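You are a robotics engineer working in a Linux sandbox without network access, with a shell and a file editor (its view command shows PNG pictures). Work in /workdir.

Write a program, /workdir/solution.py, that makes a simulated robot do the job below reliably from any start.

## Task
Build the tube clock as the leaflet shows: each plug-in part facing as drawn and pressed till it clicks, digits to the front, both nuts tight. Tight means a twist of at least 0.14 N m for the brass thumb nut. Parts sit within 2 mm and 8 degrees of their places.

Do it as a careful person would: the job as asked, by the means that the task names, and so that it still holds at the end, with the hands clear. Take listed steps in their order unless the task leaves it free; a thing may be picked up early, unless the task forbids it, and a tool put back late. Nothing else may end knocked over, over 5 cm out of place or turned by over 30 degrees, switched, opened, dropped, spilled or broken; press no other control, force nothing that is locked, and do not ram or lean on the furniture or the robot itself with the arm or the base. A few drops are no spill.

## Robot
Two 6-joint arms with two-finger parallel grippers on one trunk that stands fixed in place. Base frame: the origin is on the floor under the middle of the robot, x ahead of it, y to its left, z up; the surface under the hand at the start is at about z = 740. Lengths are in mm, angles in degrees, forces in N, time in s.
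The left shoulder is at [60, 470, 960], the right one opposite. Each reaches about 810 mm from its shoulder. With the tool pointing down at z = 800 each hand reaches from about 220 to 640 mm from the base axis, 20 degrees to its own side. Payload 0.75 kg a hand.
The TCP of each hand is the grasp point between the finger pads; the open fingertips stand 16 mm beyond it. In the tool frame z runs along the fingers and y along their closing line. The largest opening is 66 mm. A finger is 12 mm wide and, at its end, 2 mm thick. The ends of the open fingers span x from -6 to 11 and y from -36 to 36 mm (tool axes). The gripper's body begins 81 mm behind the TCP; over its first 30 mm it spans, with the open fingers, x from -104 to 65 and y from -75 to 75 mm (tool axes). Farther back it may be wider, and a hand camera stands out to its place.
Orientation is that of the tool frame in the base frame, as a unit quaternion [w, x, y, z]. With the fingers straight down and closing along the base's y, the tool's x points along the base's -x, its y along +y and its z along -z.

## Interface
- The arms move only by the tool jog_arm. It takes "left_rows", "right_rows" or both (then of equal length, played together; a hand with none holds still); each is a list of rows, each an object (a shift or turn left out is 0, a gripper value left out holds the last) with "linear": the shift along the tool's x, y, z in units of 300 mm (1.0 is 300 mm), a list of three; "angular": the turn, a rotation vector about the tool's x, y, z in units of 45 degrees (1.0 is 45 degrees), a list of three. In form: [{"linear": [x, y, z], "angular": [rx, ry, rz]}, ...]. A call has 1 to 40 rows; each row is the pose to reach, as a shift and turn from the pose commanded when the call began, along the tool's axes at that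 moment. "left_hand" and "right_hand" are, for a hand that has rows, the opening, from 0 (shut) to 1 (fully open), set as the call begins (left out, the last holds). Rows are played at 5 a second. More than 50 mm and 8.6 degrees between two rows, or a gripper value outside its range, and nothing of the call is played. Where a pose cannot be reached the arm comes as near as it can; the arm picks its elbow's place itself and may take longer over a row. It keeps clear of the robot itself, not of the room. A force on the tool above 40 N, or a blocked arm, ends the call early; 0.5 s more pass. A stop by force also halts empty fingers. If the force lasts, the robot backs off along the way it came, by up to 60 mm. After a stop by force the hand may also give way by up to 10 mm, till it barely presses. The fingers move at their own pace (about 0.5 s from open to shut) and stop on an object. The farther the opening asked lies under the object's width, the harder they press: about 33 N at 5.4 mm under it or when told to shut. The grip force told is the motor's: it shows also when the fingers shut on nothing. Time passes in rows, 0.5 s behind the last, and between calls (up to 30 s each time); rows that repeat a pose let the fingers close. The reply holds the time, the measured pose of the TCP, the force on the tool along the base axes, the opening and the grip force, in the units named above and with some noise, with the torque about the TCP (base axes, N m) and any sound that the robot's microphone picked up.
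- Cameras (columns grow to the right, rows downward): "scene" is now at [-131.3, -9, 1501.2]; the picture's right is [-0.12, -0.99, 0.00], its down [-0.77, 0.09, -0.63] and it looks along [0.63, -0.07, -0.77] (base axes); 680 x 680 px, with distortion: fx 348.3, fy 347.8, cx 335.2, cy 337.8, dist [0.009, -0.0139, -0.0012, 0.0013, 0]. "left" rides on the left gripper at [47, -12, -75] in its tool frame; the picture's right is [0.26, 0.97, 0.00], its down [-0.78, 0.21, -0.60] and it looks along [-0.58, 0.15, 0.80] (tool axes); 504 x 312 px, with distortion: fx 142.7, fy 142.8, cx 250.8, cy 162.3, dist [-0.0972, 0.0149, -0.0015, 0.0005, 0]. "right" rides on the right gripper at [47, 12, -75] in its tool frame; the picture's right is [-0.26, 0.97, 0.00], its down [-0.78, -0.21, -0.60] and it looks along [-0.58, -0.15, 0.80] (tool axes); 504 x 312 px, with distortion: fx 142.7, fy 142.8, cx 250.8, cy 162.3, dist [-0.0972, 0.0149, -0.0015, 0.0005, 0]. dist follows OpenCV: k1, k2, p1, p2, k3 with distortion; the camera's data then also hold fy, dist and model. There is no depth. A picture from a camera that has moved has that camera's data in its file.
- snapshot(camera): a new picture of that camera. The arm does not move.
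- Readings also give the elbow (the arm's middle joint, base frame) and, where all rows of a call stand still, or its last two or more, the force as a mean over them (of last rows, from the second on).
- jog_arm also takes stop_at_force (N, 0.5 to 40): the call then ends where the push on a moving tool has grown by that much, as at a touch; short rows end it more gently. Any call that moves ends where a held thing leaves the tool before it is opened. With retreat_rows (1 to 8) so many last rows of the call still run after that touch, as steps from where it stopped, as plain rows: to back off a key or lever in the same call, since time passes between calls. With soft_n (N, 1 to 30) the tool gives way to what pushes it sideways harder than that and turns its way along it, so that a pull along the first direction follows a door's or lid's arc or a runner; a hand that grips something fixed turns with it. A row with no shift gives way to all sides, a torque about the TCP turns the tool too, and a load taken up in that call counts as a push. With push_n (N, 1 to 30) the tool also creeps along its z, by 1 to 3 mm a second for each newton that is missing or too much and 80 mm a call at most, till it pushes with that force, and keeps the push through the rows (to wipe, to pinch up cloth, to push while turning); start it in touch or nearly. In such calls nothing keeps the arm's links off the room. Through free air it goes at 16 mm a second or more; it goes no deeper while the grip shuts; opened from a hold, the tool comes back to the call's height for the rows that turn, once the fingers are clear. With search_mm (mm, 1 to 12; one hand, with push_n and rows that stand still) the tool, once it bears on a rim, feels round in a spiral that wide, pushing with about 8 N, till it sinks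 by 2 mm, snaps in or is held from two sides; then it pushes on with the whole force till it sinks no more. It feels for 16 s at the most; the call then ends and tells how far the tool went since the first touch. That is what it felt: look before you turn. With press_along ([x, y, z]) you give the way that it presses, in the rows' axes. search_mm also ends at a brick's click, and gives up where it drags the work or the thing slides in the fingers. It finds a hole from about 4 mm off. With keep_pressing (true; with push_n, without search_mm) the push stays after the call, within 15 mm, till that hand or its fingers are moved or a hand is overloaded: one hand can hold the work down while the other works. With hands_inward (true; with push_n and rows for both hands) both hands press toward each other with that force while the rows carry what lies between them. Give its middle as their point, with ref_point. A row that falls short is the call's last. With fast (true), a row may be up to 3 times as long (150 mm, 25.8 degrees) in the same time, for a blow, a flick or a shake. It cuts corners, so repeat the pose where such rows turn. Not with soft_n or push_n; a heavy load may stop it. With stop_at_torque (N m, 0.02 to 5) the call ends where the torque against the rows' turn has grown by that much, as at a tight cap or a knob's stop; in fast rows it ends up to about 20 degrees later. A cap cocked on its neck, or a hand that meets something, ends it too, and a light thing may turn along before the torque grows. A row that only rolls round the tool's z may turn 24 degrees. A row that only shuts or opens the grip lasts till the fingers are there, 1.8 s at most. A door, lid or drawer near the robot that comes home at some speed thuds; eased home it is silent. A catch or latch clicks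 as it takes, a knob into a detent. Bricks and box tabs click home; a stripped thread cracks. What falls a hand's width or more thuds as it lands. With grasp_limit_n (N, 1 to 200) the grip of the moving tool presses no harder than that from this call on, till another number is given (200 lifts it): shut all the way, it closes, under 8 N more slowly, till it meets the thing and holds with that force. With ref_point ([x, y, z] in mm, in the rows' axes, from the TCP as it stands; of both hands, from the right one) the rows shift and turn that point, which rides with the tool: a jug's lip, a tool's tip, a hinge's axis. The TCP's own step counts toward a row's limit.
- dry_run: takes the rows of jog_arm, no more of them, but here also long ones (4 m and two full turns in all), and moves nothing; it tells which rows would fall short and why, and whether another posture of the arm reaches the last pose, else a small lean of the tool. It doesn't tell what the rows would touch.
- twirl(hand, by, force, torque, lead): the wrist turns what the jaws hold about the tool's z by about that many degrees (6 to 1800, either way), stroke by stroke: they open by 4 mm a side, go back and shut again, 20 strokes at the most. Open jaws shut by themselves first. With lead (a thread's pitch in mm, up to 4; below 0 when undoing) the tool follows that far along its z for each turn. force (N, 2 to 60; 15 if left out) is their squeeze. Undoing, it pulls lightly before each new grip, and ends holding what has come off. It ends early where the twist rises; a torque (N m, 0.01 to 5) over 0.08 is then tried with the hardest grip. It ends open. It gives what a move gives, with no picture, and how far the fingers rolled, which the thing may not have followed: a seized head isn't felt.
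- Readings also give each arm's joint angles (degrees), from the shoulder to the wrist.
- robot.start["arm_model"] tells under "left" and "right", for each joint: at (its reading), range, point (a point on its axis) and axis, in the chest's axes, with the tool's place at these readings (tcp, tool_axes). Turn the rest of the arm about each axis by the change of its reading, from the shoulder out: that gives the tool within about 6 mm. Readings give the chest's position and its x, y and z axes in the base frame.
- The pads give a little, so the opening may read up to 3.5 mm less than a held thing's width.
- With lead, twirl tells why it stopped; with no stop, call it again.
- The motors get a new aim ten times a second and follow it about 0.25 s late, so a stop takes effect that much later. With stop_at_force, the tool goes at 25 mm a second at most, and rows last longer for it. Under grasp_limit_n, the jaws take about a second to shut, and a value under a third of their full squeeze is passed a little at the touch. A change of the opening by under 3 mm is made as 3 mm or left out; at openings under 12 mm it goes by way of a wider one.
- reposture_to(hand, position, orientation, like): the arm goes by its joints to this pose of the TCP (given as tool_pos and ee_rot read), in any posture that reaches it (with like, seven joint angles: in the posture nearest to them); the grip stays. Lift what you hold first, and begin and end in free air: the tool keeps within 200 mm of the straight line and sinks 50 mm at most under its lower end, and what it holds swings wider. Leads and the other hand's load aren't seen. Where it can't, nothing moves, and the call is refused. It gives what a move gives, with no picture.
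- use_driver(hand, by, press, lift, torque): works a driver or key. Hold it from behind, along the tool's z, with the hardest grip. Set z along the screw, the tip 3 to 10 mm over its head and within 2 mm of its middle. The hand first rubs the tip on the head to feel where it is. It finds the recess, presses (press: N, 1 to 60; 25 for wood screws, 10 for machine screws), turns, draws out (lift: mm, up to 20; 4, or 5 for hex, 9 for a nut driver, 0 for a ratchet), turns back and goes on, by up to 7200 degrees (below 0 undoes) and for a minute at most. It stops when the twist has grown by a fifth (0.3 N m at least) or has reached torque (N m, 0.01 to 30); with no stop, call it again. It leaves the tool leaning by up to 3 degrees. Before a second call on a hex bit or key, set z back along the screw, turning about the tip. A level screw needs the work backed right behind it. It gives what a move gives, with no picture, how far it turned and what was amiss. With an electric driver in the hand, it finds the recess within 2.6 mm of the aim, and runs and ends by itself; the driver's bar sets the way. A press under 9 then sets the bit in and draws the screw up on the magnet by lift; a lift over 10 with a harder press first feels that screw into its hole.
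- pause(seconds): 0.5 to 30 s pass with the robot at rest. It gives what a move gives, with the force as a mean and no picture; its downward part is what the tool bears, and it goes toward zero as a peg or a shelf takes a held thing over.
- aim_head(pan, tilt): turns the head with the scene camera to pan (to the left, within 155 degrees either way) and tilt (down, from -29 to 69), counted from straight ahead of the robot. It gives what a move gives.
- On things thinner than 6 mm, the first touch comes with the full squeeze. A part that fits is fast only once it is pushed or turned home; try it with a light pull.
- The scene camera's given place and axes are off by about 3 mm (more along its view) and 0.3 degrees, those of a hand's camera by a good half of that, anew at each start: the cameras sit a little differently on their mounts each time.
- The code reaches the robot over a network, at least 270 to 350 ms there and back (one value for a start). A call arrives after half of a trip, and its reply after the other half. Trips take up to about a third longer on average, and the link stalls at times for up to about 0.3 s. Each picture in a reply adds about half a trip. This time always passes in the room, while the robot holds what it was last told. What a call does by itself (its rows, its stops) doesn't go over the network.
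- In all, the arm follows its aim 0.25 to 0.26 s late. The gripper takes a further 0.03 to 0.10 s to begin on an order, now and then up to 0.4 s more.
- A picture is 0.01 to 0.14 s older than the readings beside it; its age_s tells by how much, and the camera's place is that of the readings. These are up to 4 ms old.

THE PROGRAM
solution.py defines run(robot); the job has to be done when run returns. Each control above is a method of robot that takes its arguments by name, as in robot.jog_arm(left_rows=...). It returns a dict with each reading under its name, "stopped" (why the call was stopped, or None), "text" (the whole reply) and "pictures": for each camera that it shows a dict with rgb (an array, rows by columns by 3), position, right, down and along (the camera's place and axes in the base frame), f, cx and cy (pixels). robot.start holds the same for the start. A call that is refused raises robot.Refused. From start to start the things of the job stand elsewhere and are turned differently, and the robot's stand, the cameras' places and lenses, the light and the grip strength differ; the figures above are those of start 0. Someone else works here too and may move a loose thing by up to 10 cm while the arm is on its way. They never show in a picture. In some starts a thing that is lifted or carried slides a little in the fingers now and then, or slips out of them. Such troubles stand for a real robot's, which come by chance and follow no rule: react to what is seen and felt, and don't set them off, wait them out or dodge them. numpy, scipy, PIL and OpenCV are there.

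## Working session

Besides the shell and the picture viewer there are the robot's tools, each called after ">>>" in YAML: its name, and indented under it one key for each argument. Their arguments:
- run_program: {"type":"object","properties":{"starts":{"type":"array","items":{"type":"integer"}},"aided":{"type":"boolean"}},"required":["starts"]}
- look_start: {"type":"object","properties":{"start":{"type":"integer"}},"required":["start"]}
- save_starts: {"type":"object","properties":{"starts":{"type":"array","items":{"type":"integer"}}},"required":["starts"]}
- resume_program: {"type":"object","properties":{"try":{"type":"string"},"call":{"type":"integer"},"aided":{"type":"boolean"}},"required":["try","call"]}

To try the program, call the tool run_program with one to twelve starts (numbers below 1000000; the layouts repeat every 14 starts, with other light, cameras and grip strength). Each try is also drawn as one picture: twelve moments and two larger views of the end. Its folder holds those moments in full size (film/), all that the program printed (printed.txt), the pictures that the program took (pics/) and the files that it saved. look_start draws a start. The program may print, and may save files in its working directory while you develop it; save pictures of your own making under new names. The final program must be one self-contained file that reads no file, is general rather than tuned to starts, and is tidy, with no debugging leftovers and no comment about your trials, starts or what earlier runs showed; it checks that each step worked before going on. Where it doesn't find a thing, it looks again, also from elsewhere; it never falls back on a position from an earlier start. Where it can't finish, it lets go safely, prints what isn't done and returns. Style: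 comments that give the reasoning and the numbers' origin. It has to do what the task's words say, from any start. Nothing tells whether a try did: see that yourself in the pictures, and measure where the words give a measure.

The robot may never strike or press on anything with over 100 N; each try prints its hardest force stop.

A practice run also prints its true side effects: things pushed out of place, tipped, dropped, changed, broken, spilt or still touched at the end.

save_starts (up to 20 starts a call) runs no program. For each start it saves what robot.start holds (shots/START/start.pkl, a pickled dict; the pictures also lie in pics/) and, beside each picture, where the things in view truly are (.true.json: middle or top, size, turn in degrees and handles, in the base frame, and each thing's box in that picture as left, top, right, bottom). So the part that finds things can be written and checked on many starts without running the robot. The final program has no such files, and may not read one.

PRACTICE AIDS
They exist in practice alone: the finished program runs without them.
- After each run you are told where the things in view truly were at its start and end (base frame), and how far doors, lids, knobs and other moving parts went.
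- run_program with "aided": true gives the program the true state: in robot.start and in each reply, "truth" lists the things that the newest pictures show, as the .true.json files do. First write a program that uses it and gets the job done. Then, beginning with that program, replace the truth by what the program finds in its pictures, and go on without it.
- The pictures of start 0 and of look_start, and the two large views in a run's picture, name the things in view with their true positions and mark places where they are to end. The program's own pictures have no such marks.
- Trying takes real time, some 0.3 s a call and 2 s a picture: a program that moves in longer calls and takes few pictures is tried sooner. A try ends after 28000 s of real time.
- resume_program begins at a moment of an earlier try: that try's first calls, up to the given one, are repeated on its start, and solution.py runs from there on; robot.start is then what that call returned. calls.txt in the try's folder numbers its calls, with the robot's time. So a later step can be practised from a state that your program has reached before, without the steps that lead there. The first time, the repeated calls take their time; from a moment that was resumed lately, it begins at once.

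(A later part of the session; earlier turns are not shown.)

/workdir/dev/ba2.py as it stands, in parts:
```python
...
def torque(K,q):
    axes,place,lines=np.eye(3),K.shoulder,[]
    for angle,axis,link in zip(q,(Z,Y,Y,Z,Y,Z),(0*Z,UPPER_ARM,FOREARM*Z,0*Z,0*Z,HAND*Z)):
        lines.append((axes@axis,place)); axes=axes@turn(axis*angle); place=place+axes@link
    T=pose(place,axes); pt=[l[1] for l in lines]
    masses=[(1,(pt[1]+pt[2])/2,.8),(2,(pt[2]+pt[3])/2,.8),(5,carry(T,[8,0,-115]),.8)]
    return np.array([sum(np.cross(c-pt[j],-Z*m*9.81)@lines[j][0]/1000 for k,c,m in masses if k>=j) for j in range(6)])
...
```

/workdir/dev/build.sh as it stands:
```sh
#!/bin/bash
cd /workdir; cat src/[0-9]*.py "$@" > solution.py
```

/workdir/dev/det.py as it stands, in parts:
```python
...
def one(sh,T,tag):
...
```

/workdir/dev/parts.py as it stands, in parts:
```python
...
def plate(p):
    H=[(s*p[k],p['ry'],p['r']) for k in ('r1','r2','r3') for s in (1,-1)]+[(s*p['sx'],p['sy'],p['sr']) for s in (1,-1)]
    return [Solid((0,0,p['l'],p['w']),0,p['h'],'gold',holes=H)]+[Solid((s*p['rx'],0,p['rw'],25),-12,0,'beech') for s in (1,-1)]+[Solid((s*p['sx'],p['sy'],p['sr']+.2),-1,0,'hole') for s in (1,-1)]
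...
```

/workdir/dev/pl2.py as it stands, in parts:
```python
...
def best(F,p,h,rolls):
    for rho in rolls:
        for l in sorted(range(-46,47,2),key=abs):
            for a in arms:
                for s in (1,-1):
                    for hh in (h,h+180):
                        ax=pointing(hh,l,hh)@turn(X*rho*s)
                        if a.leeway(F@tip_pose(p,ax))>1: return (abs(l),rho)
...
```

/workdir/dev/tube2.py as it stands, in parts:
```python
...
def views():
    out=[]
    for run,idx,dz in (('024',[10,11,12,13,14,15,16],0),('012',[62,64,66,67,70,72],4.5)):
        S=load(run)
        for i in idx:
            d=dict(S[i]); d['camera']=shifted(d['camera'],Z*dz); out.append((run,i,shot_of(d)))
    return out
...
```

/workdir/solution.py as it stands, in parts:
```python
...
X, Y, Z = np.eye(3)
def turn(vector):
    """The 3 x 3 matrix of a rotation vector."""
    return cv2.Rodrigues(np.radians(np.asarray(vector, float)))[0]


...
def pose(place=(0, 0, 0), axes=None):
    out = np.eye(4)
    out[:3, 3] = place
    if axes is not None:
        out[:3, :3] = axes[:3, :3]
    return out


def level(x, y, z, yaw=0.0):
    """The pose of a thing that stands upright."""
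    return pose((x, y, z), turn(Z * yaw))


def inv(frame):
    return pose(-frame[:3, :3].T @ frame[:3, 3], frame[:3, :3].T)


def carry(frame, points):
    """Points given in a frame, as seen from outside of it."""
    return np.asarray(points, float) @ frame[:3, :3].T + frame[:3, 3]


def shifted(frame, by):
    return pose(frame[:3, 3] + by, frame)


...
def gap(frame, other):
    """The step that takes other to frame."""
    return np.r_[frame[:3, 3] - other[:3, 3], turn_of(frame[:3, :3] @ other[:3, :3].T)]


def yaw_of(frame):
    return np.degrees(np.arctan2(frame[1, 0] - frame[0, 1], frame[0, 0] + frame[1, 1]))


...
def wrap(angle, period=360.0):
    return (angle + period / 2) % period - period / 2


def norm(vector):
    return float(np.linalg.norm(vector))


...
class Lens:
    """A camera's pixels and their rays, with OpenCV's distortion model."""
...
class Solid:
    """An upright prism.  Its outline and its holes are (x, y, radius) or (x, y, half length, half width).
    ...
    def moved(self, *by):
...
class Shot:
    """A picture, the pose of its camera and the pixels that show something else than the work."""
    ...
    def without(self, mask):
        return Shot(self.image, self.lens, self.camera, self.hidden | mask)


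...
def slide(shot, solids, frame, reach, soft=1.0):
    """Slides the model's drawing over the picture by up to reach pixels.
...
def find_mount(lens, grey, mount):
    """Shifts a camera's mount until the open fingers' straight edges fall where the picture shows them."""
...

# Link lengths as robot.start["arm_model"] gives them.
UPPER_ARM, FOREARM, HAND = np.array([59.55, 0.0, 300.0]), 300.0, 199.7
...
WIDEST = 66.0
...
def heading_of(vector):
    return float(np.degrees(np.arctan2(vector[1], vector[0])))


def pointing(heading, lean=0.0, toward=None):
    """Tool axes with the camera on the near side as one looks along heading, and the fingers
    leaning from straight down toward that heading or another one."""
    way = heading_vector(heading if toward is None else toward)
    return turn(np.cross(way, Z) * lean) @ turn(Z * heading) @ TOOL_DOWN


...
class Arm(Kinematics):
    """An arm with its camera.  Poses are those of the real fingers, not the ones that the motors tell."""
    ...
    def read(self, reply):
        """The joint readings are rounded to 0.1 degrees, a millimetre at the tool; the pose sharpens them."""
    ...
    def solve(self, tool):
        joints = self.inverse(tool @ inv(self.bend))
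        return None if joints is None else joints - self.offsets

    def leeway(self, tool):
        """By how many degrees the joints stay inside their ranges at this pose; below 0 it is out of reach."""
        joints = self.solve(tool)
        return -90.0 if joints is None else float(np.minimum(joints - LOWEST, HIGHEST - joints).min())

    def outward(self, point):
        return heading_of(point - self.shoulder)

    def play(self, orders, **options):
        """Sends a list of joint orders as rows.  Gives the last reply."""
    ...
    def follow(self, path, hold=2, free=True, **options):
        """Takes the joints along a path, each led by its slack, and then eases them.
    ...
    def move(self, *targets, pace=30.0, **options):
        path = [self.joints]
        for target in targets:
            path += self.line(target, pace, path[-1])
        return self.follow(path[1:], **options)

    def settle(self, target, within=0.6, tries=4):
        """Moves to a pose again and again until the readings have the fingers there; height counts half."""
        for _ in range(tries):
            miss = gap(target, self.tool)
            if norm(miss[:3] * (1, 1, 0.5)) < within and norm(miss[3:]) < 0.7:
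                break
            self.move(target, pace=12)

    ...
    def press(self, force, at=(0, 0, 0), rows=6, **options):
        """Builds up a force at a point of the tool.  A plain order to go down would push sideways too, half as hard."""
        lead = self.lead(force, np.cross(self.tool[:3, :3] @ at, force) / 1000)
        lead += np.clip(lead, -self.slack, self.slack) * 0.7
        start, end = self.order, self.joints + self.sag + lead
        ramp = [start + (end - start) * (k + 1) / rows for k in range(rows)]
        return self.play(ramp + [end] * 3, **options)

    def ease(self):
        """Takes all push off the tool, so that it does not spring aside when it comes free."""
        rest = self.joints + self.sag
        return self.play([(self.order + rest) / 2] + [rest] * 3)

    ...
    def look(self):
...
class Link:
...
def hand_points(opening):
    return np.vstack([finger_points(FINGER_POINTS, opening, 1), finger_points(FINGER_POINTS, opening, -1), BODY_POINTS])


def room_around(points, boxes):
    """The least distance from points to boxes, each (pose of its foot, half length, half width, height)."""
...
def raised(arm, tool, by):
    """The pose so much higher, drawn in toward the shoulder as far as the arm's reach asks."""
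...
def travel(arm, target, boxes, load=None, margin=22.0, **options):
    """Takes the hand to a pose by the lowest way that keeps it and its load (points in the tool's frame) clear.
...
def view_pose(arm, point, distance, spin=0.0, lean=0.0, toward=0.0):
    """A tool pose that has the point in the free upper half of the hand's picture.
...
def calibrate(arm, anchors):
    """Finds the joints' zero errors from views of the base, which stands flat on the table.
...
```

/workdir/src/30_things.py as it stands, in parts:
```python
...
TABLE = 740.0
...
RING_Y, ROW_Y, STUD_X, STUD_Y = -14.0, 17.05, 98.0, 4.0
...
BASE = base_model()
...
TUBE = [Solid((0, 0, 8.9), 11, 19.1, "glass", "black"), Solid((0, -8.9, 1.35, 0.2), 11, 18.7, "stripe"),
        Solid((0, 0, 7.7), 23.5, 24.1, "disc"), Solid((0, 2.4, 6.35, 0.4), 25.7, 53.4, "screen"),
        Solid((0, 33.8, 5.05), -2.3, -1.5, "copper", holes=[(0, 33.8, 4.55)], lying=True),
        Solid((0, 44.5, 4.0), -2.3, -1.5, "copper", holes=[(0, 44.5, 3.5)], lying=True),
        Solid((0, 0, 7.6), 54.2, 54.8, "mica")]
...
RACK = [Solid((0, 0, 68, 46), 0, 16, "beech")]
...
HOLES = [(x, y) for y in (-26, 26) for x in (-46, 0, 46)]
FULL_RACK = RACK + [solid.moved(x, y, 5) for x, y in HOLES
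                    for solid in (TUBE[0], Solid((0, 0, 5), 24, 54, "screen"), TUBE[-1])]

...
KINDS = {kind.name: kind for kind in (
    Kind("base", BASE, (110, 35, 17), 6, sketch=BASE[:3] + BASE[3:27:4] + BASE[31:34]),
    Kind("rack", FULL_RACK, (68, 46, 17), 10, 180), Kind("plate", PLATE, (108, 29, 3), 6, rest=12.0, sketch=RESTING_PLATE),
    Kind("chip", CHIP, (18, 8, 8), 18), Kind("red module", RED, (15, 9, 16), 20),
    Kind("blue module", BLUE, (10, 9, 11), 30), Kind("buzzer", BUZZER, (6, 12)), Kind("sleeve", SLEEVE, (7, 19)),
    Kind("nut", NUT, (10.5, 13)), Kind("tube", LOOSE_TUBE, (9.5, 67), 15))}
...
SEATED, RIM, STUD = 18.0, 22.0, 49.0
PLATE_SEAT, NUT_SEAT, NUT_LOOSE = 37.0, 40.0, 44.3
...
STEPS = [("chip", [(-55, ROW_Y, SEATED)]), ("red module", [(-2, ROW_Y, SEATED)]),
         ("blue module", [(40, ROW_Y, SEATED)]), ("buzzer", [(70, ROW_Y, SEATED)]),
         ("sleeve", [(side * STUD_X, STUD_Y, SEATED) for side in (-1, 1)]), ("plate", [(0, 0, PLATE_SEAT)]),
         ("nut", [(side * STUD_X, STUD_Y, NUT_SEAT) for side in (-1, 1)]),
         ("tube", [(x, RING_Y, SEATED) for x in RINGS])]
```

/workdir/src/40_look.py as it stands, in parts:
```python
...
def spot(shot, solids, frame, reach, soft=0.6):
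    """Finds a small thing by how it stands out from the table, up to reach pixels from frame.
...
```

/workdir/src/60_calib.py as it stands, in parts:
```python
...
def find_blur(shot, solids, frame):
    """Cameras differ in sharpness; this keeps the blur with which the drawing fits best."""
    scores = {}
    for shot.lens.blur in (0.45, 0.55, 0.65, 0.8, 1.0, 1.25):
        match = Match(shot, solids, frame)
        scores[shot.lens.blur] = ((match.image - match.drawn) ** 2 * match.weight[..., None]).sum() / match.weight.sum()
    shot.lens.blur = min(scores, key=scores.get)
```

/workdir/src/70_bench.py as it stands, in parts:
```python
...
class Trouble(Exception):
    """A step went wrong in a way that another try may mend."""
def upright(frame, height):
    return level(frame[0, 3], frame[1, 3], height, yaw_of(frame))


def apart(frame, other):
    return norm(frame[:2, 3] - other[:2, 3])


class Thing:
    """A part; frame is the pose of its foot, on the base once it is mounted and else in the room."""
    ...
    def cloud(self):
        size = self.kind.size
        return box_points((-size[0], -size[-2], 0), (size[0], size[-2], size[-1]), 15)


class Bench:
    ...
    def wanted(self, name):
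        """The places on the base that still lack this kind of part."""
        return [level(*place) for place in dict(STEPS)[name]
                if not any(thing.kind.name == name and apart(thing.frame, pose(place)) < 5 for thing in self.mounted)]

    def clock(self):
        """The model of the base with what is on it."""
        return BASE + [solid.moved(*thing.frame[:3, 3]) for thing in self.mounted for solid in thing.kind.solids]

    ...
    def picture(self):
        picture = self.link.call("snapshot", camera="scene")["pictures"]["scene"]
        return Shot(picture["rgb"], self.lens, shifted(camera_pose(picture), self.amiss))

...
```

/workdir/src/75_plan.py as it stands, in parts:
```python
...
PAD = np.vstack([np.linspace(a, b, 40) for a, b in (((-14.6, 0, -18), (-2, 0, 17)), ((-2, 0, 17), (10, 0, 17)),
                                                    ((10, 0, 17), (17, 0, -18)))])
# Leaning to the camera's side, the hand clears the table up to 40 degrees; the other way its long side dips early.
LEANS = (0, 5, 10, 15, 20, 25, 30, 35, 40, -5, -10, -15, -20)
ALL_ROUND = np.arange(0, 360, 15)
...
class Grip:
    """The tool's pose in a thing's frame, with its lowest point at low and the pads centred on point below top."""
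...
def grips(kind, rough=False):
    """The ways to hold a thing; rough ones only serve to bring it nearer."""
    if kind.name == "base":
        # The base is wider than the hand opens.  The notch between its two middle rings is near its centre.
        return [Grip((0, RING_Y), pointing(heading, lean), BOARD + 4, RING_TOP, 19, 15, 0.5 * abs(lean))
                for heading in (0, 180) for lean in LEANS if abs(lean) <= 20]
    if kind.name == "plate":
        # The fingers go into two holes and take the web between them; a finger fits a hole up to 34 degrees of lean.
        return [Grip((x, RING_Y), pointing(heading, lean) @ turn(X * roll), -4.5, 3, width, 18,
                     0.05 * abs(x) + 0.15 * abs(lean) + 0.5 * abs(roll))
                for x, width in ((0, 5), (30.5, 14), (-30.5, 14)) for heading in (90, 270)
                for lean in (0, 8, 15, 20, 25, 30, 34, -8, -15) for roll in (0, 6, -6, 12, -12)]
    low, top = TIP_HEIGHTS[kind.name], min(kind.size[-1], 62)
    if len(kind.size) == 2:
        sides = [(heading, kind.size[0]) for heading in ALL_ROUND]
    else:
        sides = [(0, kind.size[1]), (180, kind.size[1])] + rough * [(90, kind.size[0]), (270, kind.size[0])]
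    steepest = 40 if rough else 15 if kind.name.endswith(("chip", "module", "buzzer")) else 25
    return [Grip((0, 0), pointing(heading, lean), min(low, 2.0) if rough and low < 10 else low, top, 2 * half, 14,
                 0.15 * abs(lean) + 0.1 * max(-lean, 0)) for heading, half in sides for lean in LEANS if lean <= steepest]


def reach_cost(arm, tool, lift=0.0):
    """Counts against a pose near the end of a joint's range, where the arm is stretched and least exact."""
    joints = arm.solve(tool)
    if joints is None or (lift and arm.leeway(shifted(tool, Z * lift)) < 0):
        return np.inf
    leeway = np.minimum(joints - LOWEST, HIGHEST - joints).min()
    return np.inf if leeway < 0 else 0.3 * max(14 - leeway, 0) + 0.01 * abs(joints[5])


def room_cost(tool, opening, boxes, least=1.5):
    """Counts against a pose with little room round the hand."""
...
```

```bash
cd /workdir; python - <<'E'
import pickle
S=pickle.load(open('/workdir/shots/3/start.pkl','rb')); print(S['arm_model']['right']['range'])
p='/workdir/src/75_plan.py'; s=open(p).read()
a=s.index("    if len(kind.size) == 2:\n        sides"); b=s.index("def reach_cost")
s=s[:a]+'''    if len(kind.size) == 2:
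        sides = [(heading, kind.size[0], 0) for heading in ALL_ROUND]
    elif rough:
        # A light part turns square to the pads when they meet it a little askew.
        sides = [(90 * k + askew, kind.size[1 - k % 2], askew) for k in range(4) for askew in (0, 8, -8, 15, -15)]
    else:
        sides = [(0, kind.size[1], 0), (180, kind.size[1], 0)]
    steepest = 45 if rough else 15 if kind.name in PLUGS else 25
    return [Grip((0, 0), pointing(heading, lean), min(low, 2.5) if rough and low < 10 else low, top, 2 * half, 14,
                 0.15 * abs(lean) + 0.1 * max(-lean, 0) + 0.3 * abs(askew) + 0.5 * max(lean - 40, 0))
            for heading, half, askew in sides for lean in LEANS if lean <= steepest]


'''+s[b:]
s=s.replace("35, 40, -5","35, 40, 45, -5").replace("up to 40 degrees","up to 45 degrees")
open(p,'w').write(s)
p='/workdir/src/30_things.py'; s=open(p).read()
s+='PLUGS = [name for name, _ in STEPS[:4]]\n'
open(p,'w').write(s)
E
cat > src/80_job.py <<'E'


# ----------------------------------------------------------------------------
# Handling: looking closely, taking, carrying and letting go.
# ----------------------------------------------------------------------------

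# Where the base is built on: across the robot, digits toward it, near enough for both arms to reach all of it.
WORK_PLACE = (300.0, -20.0, -90.0)
# Views for calibration as (distance, spin, lean, toward); between them they work every joint.
VIEWS = [(230, 0, 0, 0), (190, 60, 0, 0), (180, 100, 25, 100), (170, 0, 30, 0), (180, -100, 25, -100),
         (170, -40, 25, 70), (170, 40, 25, -70)]


class Handling:
    def __init__(self, robot):
        self.link = Link(robot)
        self.arms = [Arm(self.link, side) for side in ("left", "right")]
        self.bench = Bench(self.link)
        self.anchors = []

    def other(self, arm):
        return self.arms[arm is self.arms[0]]

    def ready(self):
        return [arm for arm in self.arms if len(arm.views) >= 4]

    def go(self, arm, target):
        """Moves a hand and its load through free air."""
        if not self.other(arm).parked and self.other(arm).held is None:
            self.park(self.other(arm))
        self.fly(arm, target)

    def fly(self, arm, target):
        thing = arm.held
        load = None if thing is None else carry(arm.hold, thing.cloud())
        reply = travel(arm, target, [] if self.bench.base is None else self.bench.boxes(thing), load)
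        self.check_hold(arm)
        if reply["stopped"]:
            raise Trouble(f"the {arm.side} arm was stopped: {reply['stopped']}")

    def park(self, arm):
        """Puts a hand beside the bench, out of the other's way and out of the head camera's view."""
        if not arm.parked:
            self.fly(arm, pose((300, np.sign(arm.shoulder[1]) * 430, 960), pointing(0)))
            arm.parked = True

    def survey(self):
        for arm in self.arms:
            self.park(arm)
        self.bench.survey(self.bench.picture())

    def learn_arm(self, arm, views):
        """Looks at the base from several sides, to learn how far the arm's readings are off."""
        bench = self.bench
        arm.grip(WIDEST)
        for distance, spin, lean, toward in views:
            for farther in range(0, 121, 20):
                tool = view_pose(arm, carry(bench.base, 15 * Z), distance + farther, spin, lean, toward)
                # Before calibration the hand may be 20 mm from where it is read.
                if tool is not None and room_around(carry(tool, hand_points(WIDEST)), bench.boxes()) > 35:
                    break
            else:
                continue
            self.go(arm, tool)
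            shot = arm.look()
            match = fit(shot, BASE, slide(shot, BASE, bench.base, 30, 1.5)[1], (10, 10, 10, 5, 5, 5), (3, 1.5, 0.7, 0), rounds=5)
            if match.score < 0.6:
                continue
            if not arm.views:
                find_blur(shot, BASE, match.frame)
            arm.views.append((arm.joints.copy(), inv(shot.camera) @ match.frame, match.sure, len(self.anchors) - 1))
            arm.mount = find_mount(arm.lens, arm.brightest, arm.told_mount)
            places = calibrate(self.arms, self.anchors)
            bench.base = level(*places[-1, :2], TABLE, places[-1, 2])

    def anchor(self):
        """Notes where the head camera sees the base, as a start for calibration."""
        self.survey()
        self.anchors.append((*self.bench.base[:2, 3], yaw_of(self.bench.base)))

    def see_base(self, arm, shot):
        """Measures the base in a hand's picture."""
        bench, model = self.bench, self.bench.clock()
        if arm.held is not None:
            shot = shot.without(shot.cover(arm.held.kind.solids, arm.tool @ arm.hold))
        known = upright(bench.base, TABLE)
        match = fit(shot, model, bench.base, (4, 4, 1.5, 0.3, 0.3, 2), (1.5, 0.7, 0), known)
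        if match.score < 0.6:
            known = slide(shot, model, known, 40, 1.5)[1]
            match = fit(shot, model, known, (10, 10, 1.5, 0.3, 0.3, 8), (3, 1.5, 0.7, 0))
        if match.score < 0.55 or match.shown < 0.1:
            raise Trouble("the base is not where it was")
        bench.base = match.frame

    def see_loose(self, arm, thing, span):
        """Measures a thing that lies within span of where it was last seen."""
        kind, shot, height = thing.kind, arm.look(), thing.frame[2, 3]
        starts = [thing.frame]
        if kind.name == "base":
            self.see_base(arm, shot)
            thing.frame = upright(self.bench.base, TABLE)
            return
        if kind.name == "tube":
            shot = self.only_tube(shot, thing)
        elif kind.large:
            starts.append(slide(shot, kind.sketch, thing.frame, span, 1.5)[1])
        else:
            reach = span * shot.lens.focus[0] / norm(thing.frame[:3, 3] - shot.camera[:3, 3])
            turns = kind.turns if span > 10 else [0]
            starts = [max((spot(shot, kind.solids, thing.frame @ level(0, 0, 0, yaw), reach) for yaw in turns),
                          key=lambda entry: entry[0])[1]]
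        solids = TUBE if kind.name == "tube" else kind.solids
        doubt = (4, 4, *ON_TABLE, 0.01 if kind.round or kind.name == "tube" else 8)
        match = max((fit(shot, solids, start, doubt, (2, 1, 0)) for start in starts), key=lambda match: match.score)
        if match.score < 0.5 or match.shown < 0.3:
            raise Trouble(f"the {kind.name} is not where it was")
        thing.frame = upright(match.frame, height)

    def only_tube(self, shot, tube):
        """Hides the other tubes from a picture, as far as they do not stand behind this one."""
        def distance(thing):
            return apart(thing.frame, shot.camera)

        own = shot.cover([Solid((0, 0, 7), 11, 55, "glass")], tube.frame, 0)
        for thing in self.bench.loose:
            if thing.kind is tube.kind and thing is not tube:
                cover = shot.cover([Solid((0, 0, 9.5), 11, 66, "glass")], thing.frame, 1)
                shot = shot.without(cover if distance(thing) < distance(tube) else cover & ~own)
        return shot

    def see_held(self, arm, shot):
        """Measures how the held thing sits in the fingers.  The pads fix it across them; along them it may slide."""
        kind = arm.held.kind
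        doubt = (3, 3, 1.5, 2, 3, 2) if kind.large else (2, 0.5, 1, 0.5, 2, 0.5)
        match = fit(Shot(shot.image, shot.lens, arm.mount, shot.hidden), kind.solids, arm.hold, doubt, (2, 1, 0))
        if match.score > 0.45:
            arm.hold = match.frame
        return match.score

    def check_hold(self, arm):
        """The pads give by up to 3.5 mm; an opening under that tells of empty fingers."""
        if arm.held is not None and arm.opening < max(arm.width - 5, 1.8):
            name, arm.held = arm.held.kind.name, None
            raise Trouble(f"the {name} is no longer in the hand")

    def take(self, thing, goals, rough=False):
        """Takes a thing with a grip that serves for one of the goals.  Gives the arm and that goal, or None."""
        for _ in range(3):
            choice = plan(self.ready(), thing, goals, self.bench.boxes(thing), rough)
            if choice is None:
                return None
            arm, grip, goal = choice
            planned = thing.frame
            arm.grip(grip.opening)
            self.go(arm, thing.frame @ grip.tool @ pose(-50 * Z))
            self.see_loose(arm, thing, 30)
            near = thing.frame @ grip.tool
            if abs(gap(thing.frame, planned)[5]) < 12 and arm.leeway(near) > 0 and room_cost(
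                    near, grip.opening, self.bench.boxes(thing), 0) < np.inf:
                break
        else:
            raise Trouble(f"no steady view of the {thing.kind.name}")
        # The last look is taken with the fingertips just above the thing.
        above = 6 + thing.kind.size[-1] - carry(grip.tool, 17 * Z)[2]
        arm.move(thing.frame @ grip.tool @ pose(-above / -grip.tool[2, 2] * Z), pace=10)
        self.see_loose(arm, thing, 8)
        arm.settle(thing.frame @ grip.tool @ pose(-above / -grip.tool[2, 2] * Z), 1.2, 2)
        arm.move(thing.frame @ grip.tool, pace=4, free=False)
        arm.settle(thing.frame @ grip.tool, 0.8, 2)
        arm.grip(0)
        arm.held, arm.width, arm.hold = thing, grip.width, inv(arm.tool) @ thing.frame
        # The pads have drawn the thing to their middle.
        arm.hold[1, 3] = inv(grip.tool)[1, 3]
        if thing in self.bench.loose:
            self.bench.loose.remove(thing)
        self.check_hold(arm)
        arm.move(raised(arm, arm.tool, 15), pace=5, free=False)
        arm.move(raised(arm, arm.tool, 15), pace=8)
        self.check_hold(arm)
        return arm, goal

    def let_go(self, arm, gape=8):
        arm.ease()
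        arm.grip(arm.opening + gape)
        arm.held = None
        arm.move(arm.tool @ pose(-14 * Z), pace=4, free=False)
        arm.move(arm.tool @ pose(-36 * Z), pace=12)

    def set_down(self, arm, goal):
        """Lowers the held thing on to a level place, 2 mm farther than it should go, and lets go."""
        thing = arm.held
        self.go(arm, shifted(goal @ inv(arm.hold), 18 * Z))
        arm.settle(shifted(goal @ inv(arm.hold), 14 * Z), 1.0, 2)
        self.check_hold(arm)
        arm.move(shifted(goal @ inv(arm.hold), -2 * Z), pace=3, free=False)
        thing.frame = upright(arm.tool @ arm.hold, goal[2, 3])
        self.let_go(arm, 14)
        if thing.kind.name == "base":
            self.bench.base = thing.frame
        else:
            self.bench.loose.append(thing)

    def free_places(self, thing, avoid):
        """Goals on the open table, with room for the fingers round them and within easy reach."""
        bench = self.bench
        boxes = bench.boxes(thing) + [(avoid, (130, 55, 20))] + [(pose(place), (12, 10)) for place in bench.clutter]
        places = [np.array([x, y, TABLE]) for x in range(290, 521, 25) for y in range(-375, 376, 25)]
        places = [place for place in places if room_around(place[None] + 5 * Z, boxes) > 38
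                  and min(norm((place - arm.shoulder)[:2]) for arm in self.ready()) < 540]
        places.sort(key=lambda place: norm(place - thing.frame[:3, 3]))
        return [(0.01 * norm(place - thing.frame[:3, 3]), level(*place, yaw)) for place in places[:6] for yaw in ALL_ROUND[::2]]

    def shift(self, thing, avoid):
        """Takes a part to a free place where it is easy to get at."""
        if thing.kind.name == "tube":
            holes = [self.bench.rack @ level(x, y, 5) for x, y in HOLES]
            goals = [(0.02 * min(apart(hole, pose(arm.shoulder)) for arm in self.arms), hole @ level(0, 0, 0, yaw))
                     for hole in holes for yaw in (-15, 0, 15) if all(apart(hole, other.frame) > 15 for other in self.bench.loose)]
        else:
            goals = self.free_places(thing, avoid)
        taken = self.take(thing, goals, rough=True)
        if taken is None:
            raise Trouble(f"the {thing.kind.name} is out of reach")
        self.set_down(*taken)
E
cat > src/85_steps.py <<'E'


# ----------------------------------------------------------------------------
# The job.
# ----------------------------------------------------------------------------


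class Job(Handling):
    def prepare(self):
        """Calibrates the arms and brings the base to where both can work on it."""
        bench = self.bench
        self.anchor()
        first = min(self.arms, key=lambda arm: apart(bench.base, pose(arm.shoulder)))
        self.learn_arm(first, VIEWS)
        bench.amiss[:2] += bench.base[:2, 3] - self.anchors[-1][:2]
        self.survey()
        self.place_base()
        self.anchor()
        self.learn_arm(first, VIEWS[3:6])
        self.learn_arm(self.other(first), VIEWS)
        bench.amiss[:2] += bench.base[:2, 3] - self.anchors[-1][:2]
        self.survey()

    def place_base(self):
        bench = self.bench

        def in_the_way(place):
            return [thing for thing in bench.loose
                    if room_around(carry(thing.frame, thing.cloud()), [(place, (110, 35, 50))]) < 18]

        def cost(place):
            off = gap(place, level(*WORK_PLACE[:2], TABLE, WORK_PLACE[2]))
            return 0.2 * abs(off[0]) + 0.15 * abs(off[1]) + 0.2 * abs(off[5]) + 12 * len(in_the_way(place))

        x, y, yaw = WORK_PLACE
        place = min((level(x + dx, y + dy, TABLE, yaw + turned) for dx in range(0, 61, 15) for dy in range(-40, 61, 20)
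                     for turned in (0, -10, 10)), key=cost)
        for thing in in_the_way(place):
            self.shift(thing, place)
        taken = self.take(Thing(KINDS["base"], upright(bench.base, TABLE)), [(0, place)])
        if taken is None:
            raise Trouble("the base is out of reach")
        self.see_held(taken[0], taken[0].look())
        self.set_down(*taken)

    def fetch(self, name):
        """Takes up a part of this kind.  Gives the arm and the part's pose on the base."""
        bench = self.bench
        things = [thing for thing in bench.loose if thing.kind.name == name]
        if not things:
            raise Trouble(f"no {name} is in sight")
        # The near row of tubes goes first, as it hides the far one.
        thing = min(things, key=lambda thing: thing.frame[0, 3])
        for _ in range(3):
            if name == "tube":
                self.face_tube(thing)
            base = upright(bench.base, TABLE)
            taken = self.take(thing, [(self.seat_cost(name, seat), base @ seat @ level(0, 0, 0, yaw))
                                      for seat in bench.wanted(name) for yaw in (ALL_ROUND if thing.kind.round else [0])])
            if taken is not None:
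                return taken[0], inv(base) @ taken[1]
            self.shift(thing, base)
        raise Trouble(f"no grip for the {name}")

    def seat_cost(self, name, seat):
        """A tube's seat beside another tube suits few grips, so it is filled as soon as one does."""
        beside = any(thing.kind.name == "tube" and apart(thing.frame, seat) < 30 for thing in self.bench.mounted)
        return 4.0 if name == "tube" and not beside else 0.0

    def face_tube(self, tube):
        """Measures which way a tube faces, from its stripe and its digit.  Views from the front tell it best."""
        bench, shots = self.bench, []
        arm = min(self.arms, key=lambda arm: apart(tube.frame, pose(arm.shoulder)))
        arm.grip(WIDEST)
        for aside in (0, 18, -18):
            heading = yaw_of(tube.frame) + 90 + aside if shots else 0
            for turned, distance in ((turned, distance) for turned in (0, -15, 15, -30, 30) for distance in range(130, 200, 8)):
                axes = pointing(heading + turned, 30)
                sight = np.array([-0.3, -np.sign(arm.mount[1, 3]) * 0.08, 0.95]) * distance
                tool = pose(carry(tube.frame, 25 * Z) - axes @ (sight + arm.mount[:3, 3]), axes)
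                if arm.leeway(tool) > 2 and room_around(carry(tool, hand_points(WIDEST)), bench.boxes()) > 10:
                    break
            else:
                continue
            self.go(arm, tool)
            shot = arm.look()
            self.see_rack(shot)
            shot = self.only_tube(shot, tube)
            if not shots:
                tube.frame = max((fit(shot, TUBE, tube.frame @ level(0, 0, 0, yaw), (1, 1, *ON_TABLE, 8), (0.5,), rounds=2)
                                  for yaw in range(0, 360, 15)), key=lambda match: match.score).frame
            match = fit(shot, TUBE, tube.frame, (1, 1, *ON_TABLE, 15), (1, 0, 0))
            if match.score < 0.5:
                raise Trouble("a tube is not where it was")
            shots.append((yaw_of(match.frame), 1 / np.linalg.inv(match.sure)[5, 5]))
            yaws, weights = np.array(shots).T
            tube.frame = level(*match.frame[:2, 3], TABLE + 5, yaws[0] + np.average(wrap(yaws - yaws[0]), weights=weights))
        if not shots:
            raise Trouble("no view of a tube")

    def see_rack(self, shot):
        """Measures the rack in a hand's picture; its tubes go with it."""
        bench = self.bench
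        tubes = [thing for thing in bench.loose if thing.kind.name == "tube"]
        model = RACK + [solid.moved(*(inv(bench.rack) @ tube.frame)[:3, 3]) for tube in tubes for solid in TUBE_SKETCH]
        match = fit(shot, model, slide(shot, model, bench.rack, 10, 1.5)[1], (6, 6, *ON_TABLE, 3), (2, 1, 0))
        if match.score < 0.45:
            raise Trouble("the rack is not where it was")
        rack = upright(match.frame, TABLE)
        for tube in tubes:
            tube.frame = rack @ inv(bench.rack) @ tube.frame
        bench.rack = rack

    def relative(self, arm, seat):
        """How far the held part is from its seat, along the base's axes."""
        return gap(inv(self.bench.base) @ arm.tool @ arm.hold, seat)

    def line_up(self, arm, seat, height):
        """Brings the held part 3 mm above a height over its seat, seeing it and the base in the same pictures."""
        def target(above):
            return self.bench.base @ shifted(seat, Z * (height + above - seat[2, 3])) @ inv(arm.hold)

        self.go(arm, target(25))
        for above in (8, 3):
            shot = arm.look()
            self.check_hold(arm)
            self.see_held(arm, shot)
            self.see_base(arm, shot)
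            arm.move(target(above), pace=6)
        arm.settle(target(3), 0.6, 4)
        self.check_hold(arm)
        return target

    def push_home(self, arm, at, forces):
        """Presses harder and harder till the click."""
        for force in forces:
            if "snap" in self.link.heard:
                break
            arm.press(-Z * force, at)
        return "snap" in self.link.heard

    def plug_in(self, arm, seat):
        """Sets a module or a tube into its socket and presses it till it clicks."""
        kind = arm.held.kind
        self.link.heard = ""
        for attempt in range(3):
            target = self.line_up(arm, seat, PLATE_SEAT + 3 if kind.name == "tube" else RIM)
            rim = PLATE_SEAT + 3 if kind.name == "tube" else RIM
            arm.move(target(SEATED + 1 - rim), pace=3, free=False)
            if attempt or self.relative(arm, seat)[2] > 12:
                arm.play([arm.order] * 3, push_n=6, search_mm=3.5, press_along=(arm.tool[:3, :3].T @ -Z).tolist())
            if self.push_home(arm, (3, 0, 13), (8, 15, 21)):
                self.let_go(arm)
                return
            tips = carry(inv(self.bench.base) @ arm.tool, PAD)[:, 2].min()
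            if kind.name != "tube" and tips < RIM + 1.2:
                self.let_go(arm)
                self.press_on_top(arm, kind, seat)
                return
            arm.ease()
            arm.move(target(10), pace=4, free=False)
            self.check_hold(arm)
        raise Trouble(f"the {kind.name} does not click home")

    def press_on_top(self, arm, kind, seat):
        """Presses on a module that the fingers could not follow into its socket."""
        arm.grip(0)
        self.see_base(arm, arm.look())
        axes = (inv(self.bench.base) @ arm.tool)[:3, :3]
        tool = self.bench.base @ seat @ Grip((0, 0), axes, kind.size[-1], kind.size[-1] + 3, 0, 0, 0).tool
        arm.move(shifted(tool, 8 * Z), pace=10)
        arm.settle(shifted(tool, 6 * Z), 0.8, 3)
        arm.move(tool, pace=3, free=False)
        clicked = self.push_home(arm, (4, 0, 17), (8, 15, 21, 28))
        arm.ease()
        arm.move(arm.tool @ pose(-40 * Z), pace=8, free=False)
        if not clicked:
            raise Trouble(f"the {kind.name} does not click home")

    def slip_on(self, arm, seat):
        """Lets a sleeve, the plate or a nut down over the studs."""
        kind = arm.held.kind
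        rest = NUT_LOOSE if kind.name == "nut" else seat[2, 3]
        for _ in range(3):
            target = self.line_up(arm, seat, STUD)
            arm.move(target(max(rest - STUD - 1, -9)), pace=2, free=False)
            for _ in range(3 if kind.large else 2):
                if self.highest_hole(arm, seat) < max(rest + 2, STUD - 5):
                    arm.move(target(rest - STUD - 0.5), pace=4, free=False)
                    self.let_go(arm, 16)
                    return
                arm.play([arm.order] * 3, push_n=4, search_mm=4, press_along=(arm.tool[:3, :3].T @ -Z).tolist())
                self.check_hold(arm)
            arm.ease()
            arm.move(target(12), pace=4, free=False)
        raise Trouble(f"the {kind.name} does not go over its stud")

    def highest_hole(self, arm, seat):
        """How high the held part is where it meets a stud."""
        shot = arm.look()
        self.see_base(arm, shot)
        holes = [(0, 0, 0)]
        if arm.held.kind.large:
            self.see_held(arm, shot)
            holes = [(side * STUD_X, STUD_Y, 0) for side in (1, -1)]
        return carry(inv(self.bench.base) @ arm.tool @ arm.hold, holes)[:, 2].max()

    def see_mounted(self, arm, kind, seat):
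        """Measures a part on the base.  Gives the fit's score and the part's pose there."""
        shot = arm.look()
        self.see_base(arm, shot.without(shot.cover(kind.solids, self.bench.base @ seat)))
        shot = Shot(shot.image, shot.lens, inv(self.bench.base) @ shot.camera, shot.hidden)
        match = fit(shot, kind.solids, seat, (2, 2, 2, 1, 1, 0.01 if kind.round else 4), (1.5, 0.7, 0))
        return match.score, match.frame

    def mount(self, name):
        arm, seat = self.fetch(name)
        thing = arm.held
        if name in PLUGS or name == "tube":
            self.plug_in(arm, seat)
        else:
            self.slip_on(arm, seat)
        self.see_mounted(arm, thing.kind, pose((*seat[:2, 3], NUT_LOOSE)) if name == "nut" else seat)
        thing.frame = pose(seat[:3, 3])
        self.bench.mounted.append(thing)
        print(f"{name}: in place")
        if name == "nut":
            self.run_down(thing)

    def over_nut(self, nut):
        """The arm on a nut's side, and a function that gives its tool's pose round the nut at a spin of the wrist."""
        place = carry(self.bench.base, nut.frame[:3, 3])
        arm = min(self.arms, key=lambda arm: norm(place - arm.shoulder))

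        def tool(spin, foot):
            at = carry(self.bench.base, (*nut.frame[:2, 3], foot))
            return pose(at) @ Grip((0, 0), pointing(arm.outward(at) - spin), 2.0, 13, 0, 0, 0).tool
        return arm, tool

    def grip_nut(self, nut, spin, foot):
        arm, tool = self.over_nut(nut)
        if norm(gap(arm.tool, tool(spin, foot))[:3]) > 20:
            arm.grip(34)
            self.go(arm, shifted(tool(spin, foot), 22 * Z))
        else:
            arm.move(shifted(tool(spin, foot), 4 * Z))
        self.see_base(arm, arm.look())
        arm.move(tool(spin, foot), pace=4, free=False)
        arm.settle(tool(spin, foot), 0.8, 2)
        arm.grip(0)
        if abs(arm.opening - 19.5) > 2.5:
            raise Trouble("the nut is not between the fingers")
        return arm

    def twist(self, arm, by, step, **options):
        """Turns the gripped nut clockwise about its own axis, which lies 3 mm off the wrist's."""
        start, axis = arm.tool, pose((3, 0, 0))
        path = [arm.solve(shifted(start @ axis @ pose(axes=turn(Z * angle)) @ inv(axis), -Z * 0.75 * angle / 360))
                for angle in np.arange(step, by + 0.1, step)]
        return arm.follow(path, free=False, **options)

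    def run_down(self, nut):
        """Turns a nut down by strokes of the wrist till it meets the plate."""
        foot = NUT_LOOSE
        for _ in range(12):
            arm = self.grip_nut(nut, -150, foot)
            reply = self.twist(arm, 300, 7.5, stop_at_torque=0.06)
            arm.ease()
            arm.grip(34)
            foot = max(foot - 0.62, NUT_SEAT)
            if reply["stopped"]:
                break
        else:
            raise Trouble("the nut does not come down")
        arm.move(arm.tool @ pose(-40 * Z), pace=8)

    def tighten(self, nut, far_nut):
        """Tightens a nut while the other hand holds the base by the other one; the base alone turns at 0.16 N m."""
        bench = self.bench
        helper = self.over_nut(far_nut)[0]
        heading = heading_of((bench.base @ nut.frame - bench.base @ far_nut.frame)[:3, 3])
        grip = Grip((0, 0), pointing(heading, 35), 2.5, 13, 21, 14, 0)
        helper.grip(grip.opening)
        self.go(helper, pose((bench.base @ far_nut.frame)[:3, 3]) @ grip.tool @ pose(-25 * Z))
        self.see_base(helper, helper.look())
        tool = pose((bench.base @ far_nut.frame)[:3, 3]) @ grip.tool
        helper.move(tool, pace=4, free=False)
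        helper.settle(tool, 0.8, 2)
        helper.grip(0)
        helper.held, helper.width = far_nut, 21
        arm = self.over_nut(nut)[0]
        # The hand's short side, the camera's, faces the other hand halfway through the turn.
        arm = self.grip_nut(nut, wrap(arm.outward((bench.base @ nut.frame)[:3, 3]) - heading) - 40, NUT_SEAT)
        twists = []
        for _ in range(20):
            arm.play([arm.order + 5 * np.eye(6)[5]] * 4)
            twists.append(arm.torque[2])
            if np.mean(twists[-2:]) > 0.22:
                break
        self.let_go(arm, 14)
        self.let_go(helper, 14)
        if np.convolve(twists, (0.5, 0.5)).max() < 0.17:
            raise Trouble("the nut slips in the fingers")
        print(f"nut: tight at {np.convolve(twists, (0.5, 0.5)).max():.2f} N m")

    def build(self):
        self.prepare()
        for name, _ in STEPS:
            while self.bench.wanted(name):
                self.mount(name)
            if name == "nut":
                nuts = [thing for thing in self.bench.mounted if thing.kind.name == "nut"]
                self.tighten(*nuts)
                self.tighten(*nuts[::-1])
        self.survey()
E
python - <<'E'
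p='/workdir/src/30_things.py'; s=open(p).read()
s=s.replace('''FULL_RACK = RACK + [solid.moved(x, y, 5) for x, y in HOLES
                    for solid in (TUBE[0], Solid((0, 0, 5), 24, 54, "screen"), TUBE[-1])]''','''TUBE_SKETCH = [TUBE[0], Solid((0, 0, 5), 24, 54, "screen"), TUBE[-1]]
FULL_RACK = RACK + [solid.moved(x, y, 5) for x, y in HOLES for solid in TUBE_SKETCH]''')
open(p,'w').write(s)
E
cat > dev/g.py <<'E'

# ---- dev harness
import pickle, os, sys, types, atexit, traceback, glob, copyreg
np.set_printoptions(suppress=True,precision=1,linewidth=200)
_out=open('out.txt','w'); _T0=time.process_time()
def _f(x):
    if isinstance(x,(float,np.floating)): return round(float(x),2)
    if isinstance(x,np.ndarray): return '['+' '.join(f'{v:.1f}' for v in x.ravel())+']'
    return x
def say(*a): print(*map(_f,a),file=_out,flush=True)
SHOTS=[]; MOVES=[]; TRUTH={}; NCALL=[0]; JOB=[None]
NAMES={'base':'clock base','plate':'gold cover plate','rack':'tube rack','chip':'controller chip','red module':'red power module','blue module':'blue timer module','buzzer':'round buzzer','sleeve':'black sleeve','nut':'brass thumb nut','tube':'digit tube'}
_call=Link.call
def _logged(self,name,**kw):
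    r=_call(self,name,**kw); NCALL[0]+=1
    if r.get('truth'): TRUTH['last']=r['truth']['things'] if isinstance(r['truth'],dict) else r['truth']
    if r.get('heard'): say('   HEARD',r['heard'],NCALL[0])
    extra=[l for l in r['text'].split('\n') if l.split(':')[0] not in r and 'joints allow' not in l and l.strip()]
    if name!='snapshot' and (extra or r['stopped']): say('   call',NCALL[0],str(r['stopped'])[:110],str(extra)[:200] if extra else '',*[r[k] for k in r if 'since the first' in k])
    if name=='snapshot' and kw['camera']=='scene': SHOTS.append(dict(tag='scene',side='scene',picture=r['pictures']['scene'],rgb=r['pictures']['scene']['rgb'],call=NCALL[0],truth=TRUTH.get('last')))
    return r
Link.call=_logged
_look=Arm.look
def _look2(self):
    s=_look(self)
    SHOTS.append(dict(tag=sys._getframe(1).f_code.co_name,side=self.side,rgb=s.image.astype(np.uint8),camera=s.camera,joints=self.joints.copy(),opening=self.opening,mount=self.mount.copy(),blur=self.lens.blur,call=NCALL[0],truth=TRUTH.get('last'),held=self.held and (self.held.kind.name,self.hold.copy()),base=JOB[0].bench.base))
    return s
Arm.look=_look2
_learn=Arm.learn
def _learn2(self,short,way,travel):
    MOVES.append((self.side,NCALL[0],self.joints.copy(),short.copy(),way.copy(),travel,self.sag.copy(),self.slack.copy(),self.opening,self.held and self.held.kind.name)); _learn(self,short,way,travel)
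Arm.learn=_learn2
LAST={}
_fit=fit
def fit(*a,**k):
    m=_fit(*a,**k); LAST['m']=m; return m
def vs(name,F):
    c=[t for t in TRUTH.get('last') or [] if t['name']==NAMES[name]]
    if not c: return ''
    h=KINDS[name].size[-1] if name!='base' else 49; mid=carry(F,(0,0,h/2)); t=min(c,key=lambda t:norm(mid-t['centre']))
    d=mid-t['centre']; d[2]=mid[2]-sum(t['foot_top_z'])/2
    return f"err {_f(d)}"+('' if KINDS[name].round else f" {wrap(yaw_of(F)-t['yaw'],180 if name=='rack' else 360):.1f}")+(f" tilt {t['tilt']}" if t.get('tilt') else '')
def hook(cls,name,after=None,before=None):
    f=getattr(cls,name)
    def g(*a,**k):
        c=before(*a,**k) if before else None
        r=f(*a,**k)
        if after: after(r,c,*a,**k)
        return r
    setattr(cls,name,g)
def n_(): return f"#{len(SHOTS)-1}"
hook(Handling,'see_base',lambda r,c,j,arm,shot: VERB and say('   base',n_(),LAST['m'].score,LAST['m'].shown,'moved',gap(j.bench.base,c)[[0,1,2,5]],vs('base',j.bench.base)),lambda j,arm,shot:j.bench.base)
hook(Handling,'see_loose',lambda r,c,j,arm,t,s: say('   loose',n_(),t.kind.name,LAST['m'].score,LAST['m'].shown,'moved',gap(t.frame,c)[[0,1,5]],vs(t.kind.name,t.frame)),lambda j,arm,t,s:t.frame)
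hook(Handling,'see_held',lambda r,c,j,arm,shot: say('   held',n_(),r,'moved',gap(arm.hold,c),vs(arm.held.kind.name,arm.tool@arm.hold)),lambda j,arm,shot:arm.hold)
hook(Handling,'learn_arm',lambda r,c,j,arm,v: say('learn',arm.side,len(arm.views),'blur',arm.lens.blur,'mount',arm.mount[:3,3],'off',arm.offsets,vs('base',j.bench.base)))
hook(Handling,'survey',lambda r,c,j: say('survey',n_(),'base',vs('base',j.bench.base),'|'.join(t.kind.name[:4]+' '+(vs(t.kind.name,t.frame) or _f(t.frame[:2,3])) for t in j.bench.loose if t.kind.name!='tube'),'rack',j.bench.rack is not None and vs('rack',j.bench.rack)))
hook(Handling,'take',lambda r,c,j,t,*a,**k: r and say('  took',t.kind.name,'open',r[0].opening,'hold',r[0].hold[:3,3],'call',NCALL[0]))
hook(Job,'line_up',lambda r,c,j,arm,seat,h: say('  lined',j.relative(arm,seat)+Z.tolist().__add__([0,0,0])*np.array(seat[2,3]-h)))
hook(Job,'highest_hole',lambda r,c,j,arm,seat: say('  hole',r,j.relative(arm,seat),vs(arm.held.kind.name,arm.tool@arm.hold)))
hook(Job,'face_tube',lambda r,c,j,t: say('  face',n_(),LAST['m'].score,vs('tube',t.frame)))
hook(Job,'see_mounted',lambda r,c,j,arm,k,seat: say('  mounted',n_(),k.name,r[0],gap(r[1],seat),'true',vs(k.name,j.bench.base@seat)))
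hook(Arm,'press',lambda r,c,arm,F,*a,**k: say('   press',-F[2],'F',arm.force,'moved',gap(arm.tool,c)[:3],arm.held and 'z %.1f'%((inv(JOB[0].bench.base)@arm.tool@arm.hold)[2,3])),lambda arm,*a,**k:arm.tool)
hook(Job,'twist',lambda r,c,j,arm,*a,**k: say('  twist',arm.joints[5],'open',arm.opening,'T',arm.torque[2],[(t['foot_top_z'][0],t['yaw']) for t in TRUTH.get('last') or [] if 'nut' in t['name']]))
_plan=plan
def plan(arms,thing,*a,**k):
    r=_plan(arms,thing,*a,**k)
    say('  plan',thing.kind.name,thing.frame[:2,3],yaw_of(thing.frame),*(['none'] if r is None else [r[0].side,'lean %.0f roll %.0f'%tuple(-np.degrees(np.arcsin(r[1].tool[2,:2]))),'w',r[1].width,'to',r[2][:2,3],'leeway',r[0].leeway(thing.frame@r[1].tool),r[0].leeway(r[2]@r[1].tool)])); return r
_print=print
def print(*a,**k):
    _print(*a,**k)
    if 'file' not in k: _print('>>',*a,'call',NCALL[0],'cpu',round(time.process_time()-_T0),file=_out,flush=True)
VERB=True
def dump(): pickle.dump(SHOTS,open('log.pkl','wb')); pickle.dump(MOVES,open('moves.pkl','wb'))
class _P(pickle.Pickler):
    def persistent_id(self,o):
        if isinstance(o,Kind): return ('kind',o.name)
        if isinstance(o,Lens): return ('lens',[k for k,v in self.lenses.items() if v is o][0],o.blur)
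        if o is self.robot: return ('robot',)
def save(job):
    if NCALL[0]==0: return
    with open(f'state{NCALL[0]}.pkl','wb') as f:
        p=_P(f); p.robot=job.link.robot; p.lenses={a.side:a.lens for a in job.arms}|{'scene':job.bench.lens}; p.dump(job)
    if not os.path.exists('lenses.pkl'): pickle.dump({k:v.__dict__ for k,v in p.lenses.items()},open('lenses.pkl','wb'))
def restore(robot,run,call):
    d=glob.glob(f'/workdir/runs/{run}*/state{call}.pkl')[0]; L=pickle.load(open(os.path.dirname(d)+'/lenses.pkl','rb'))
    class U(pickle.Unpickler):
        def persistent_load(self,i):
            if i[0]=='kind': return KINDS[i[1]]
            if i[0]=='robot': return robot
            l=Lens.__new__(Lens); l.__dict__.update(L[i[1]]); l.blur=i[2]; return l
    NCALL[0]=call; return U(open(d,'rb')).load()
hook(Job,'mount',None,lambda j,name:(say('==',name,'call',NCALL[0]),save(j)))
hook(Job,'tighten',None,lambda j,*a:(say('== tighten call',NCALL[0]),save(j)))
hook(Job,'place_base',None,lambda j,*a:(say('== place_base call',NCALL[0]),save(j)))
_m=types.ModuleType('sol'); sys.modules['sol']=_m
for _k,_v in list(globals().items()):
    if isinstance(_v,type) and _v.__module__==__name__: _v.__module__='sol'; setattr(_m,_k,_v)
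def run(robot):
    job=JOB[0]=restore(robot,*RESUME) if RESUME else Job(robot)
    try: main(job)
    except Exception: say(traceback.format_exc()[-900:]); _print('FAILED')
    finally: dump()
RESUME=None
def main(job): job.build()
E
dev/build.sh /workdir/dev/g.py; python -c "import ast;ast.parse(open('/workdir/solution.py').read())"; cd dev; timeout 200 python pln.py 300 -20 -90 1 12 13
```

```text
[[-175.0, 175.0], [-104.0, 70.0], [0.0, 0.0], [2.0, 178.0], [-175.0, 175.0], [-105.0, 126.0], [-175.0, 175.0]]
1 base r-0 | chip r10 | red  r-20 | blue via r40 | buzz r5 | slee r-0,r15 | plat l34 | nut r5,r25 | tube l-0,l-0,l-0,l-0,l5,l10 16
12 base r-0 | chip  | red  r-0 | blue  | buzz  | slee r-0,via r45 | plat r25 | nut r5,r25 | tube l-0,l-0,l-0,l-0,l5,l10 14
13 base l-0 | chip via r20 | red  via r45 | blue r-0 | buzz l15 | slee r-0 | plat l25 | nut r25,r10 | tube l-0,l-0,l5,l15,l25,via l20 14
```

>>> run_program:
  starts: [0]
  aided: true

```text
start 0: the program ran to its end; ended at 262 s after 74 calls; force stops 0; side effects: none; picture: runs/026_start0/film.png
truly, at the start (base frame, mm): clock base middle [434.0, -39.0, 764.0], turned -152.0 degrees; gold cover plate middle [605.0, -13.0, 753.0], turned -89.0 degrees; black sleeve middle [588.0, -219.0, 749.0], turned 28.0 degrees; black sleeve middle [484.0, -231.0, 749.0], turned 68.0 degrees; controller chip middle [504.0, -191.0, 744.0], turned 167.0 degrees; red power module middle [443.0, -223.0, 748.0], turned -167.0 degrees; blue timer module middle [395.0, -189.0, 746.0], turned -110.0 degrees; round buzzer middle [355.0, -350.0, 746.0], turned 79.0 degrees; brass thumb nut middle [548.0, -293.0, 746.0], turned -114.0 degrees; brass thumb nut middle [641.0, -191.0, 746.0], turned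 -85.0 degrees; digit tube middle [571.0, 261.0, 778.0], turned -89.0 degrees; digit tube middle [565.0, 216.0, 778.0], turned -111.0 degrees; digit tube middle [559.0, 170.0, 778.0], turned -72.0 degrees; digit tube middle [622.0, 255.0, 778.0], turned -102.0 degrees; digit tube middle [616.0, 209.0, 778.0], turned -85.0 degrees; digit tube middle [610.0, 163.0, 778.0], turned -125.0 degrees
truly, at the end (base frame, mm): clock base middle [298.0, -22.0, 764.0], turned -90.0 degrees; gold cover plate middle [605.0, -13.0, 753.0], turned -89.0 degrees; black sleeve middle [588.0, -219.0, 749.0], turned 28.0 degrees; black sleeve middle [484.0, -231.0, 749.0], turned 68.0 degrees; controller chip middle [504.0, -191.0, 744.0], turned 167.0 degrees; red power module middle [443.0, -223.0, 748.0], turned -167.0 degrees; blue timer module middle [395.0, -189.0, 746.0], turned -110.0 degrees; round buzzer middle [355.0, -350.0, 746.0], turned 79.0 degrees; brass thumb nut middle [548.0, -293.0, 746.0], turned -114.0 degrees; brass thumb nut middle [641.0, -191.0, 746.0], turned -85.0 degrees; digit tube middle [571.0, 261.0, 778.0], turned -89.0 degrees; digit tube middle [565.0, 216.0, 778.0], turned -111.0 degrees; digit tube middle [559.0, 170.0, 778.0], turned -72.0 degrees; digit tube middle [622.0, 255.0, 778.0], turned -102.0 degrees; digit tube middle [616.0, 209.0, 778.0], turned -85.0 degrees; digit tube middle [610.0, 163.0, 778.0], turned -125.0 degrees
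FAILED
```

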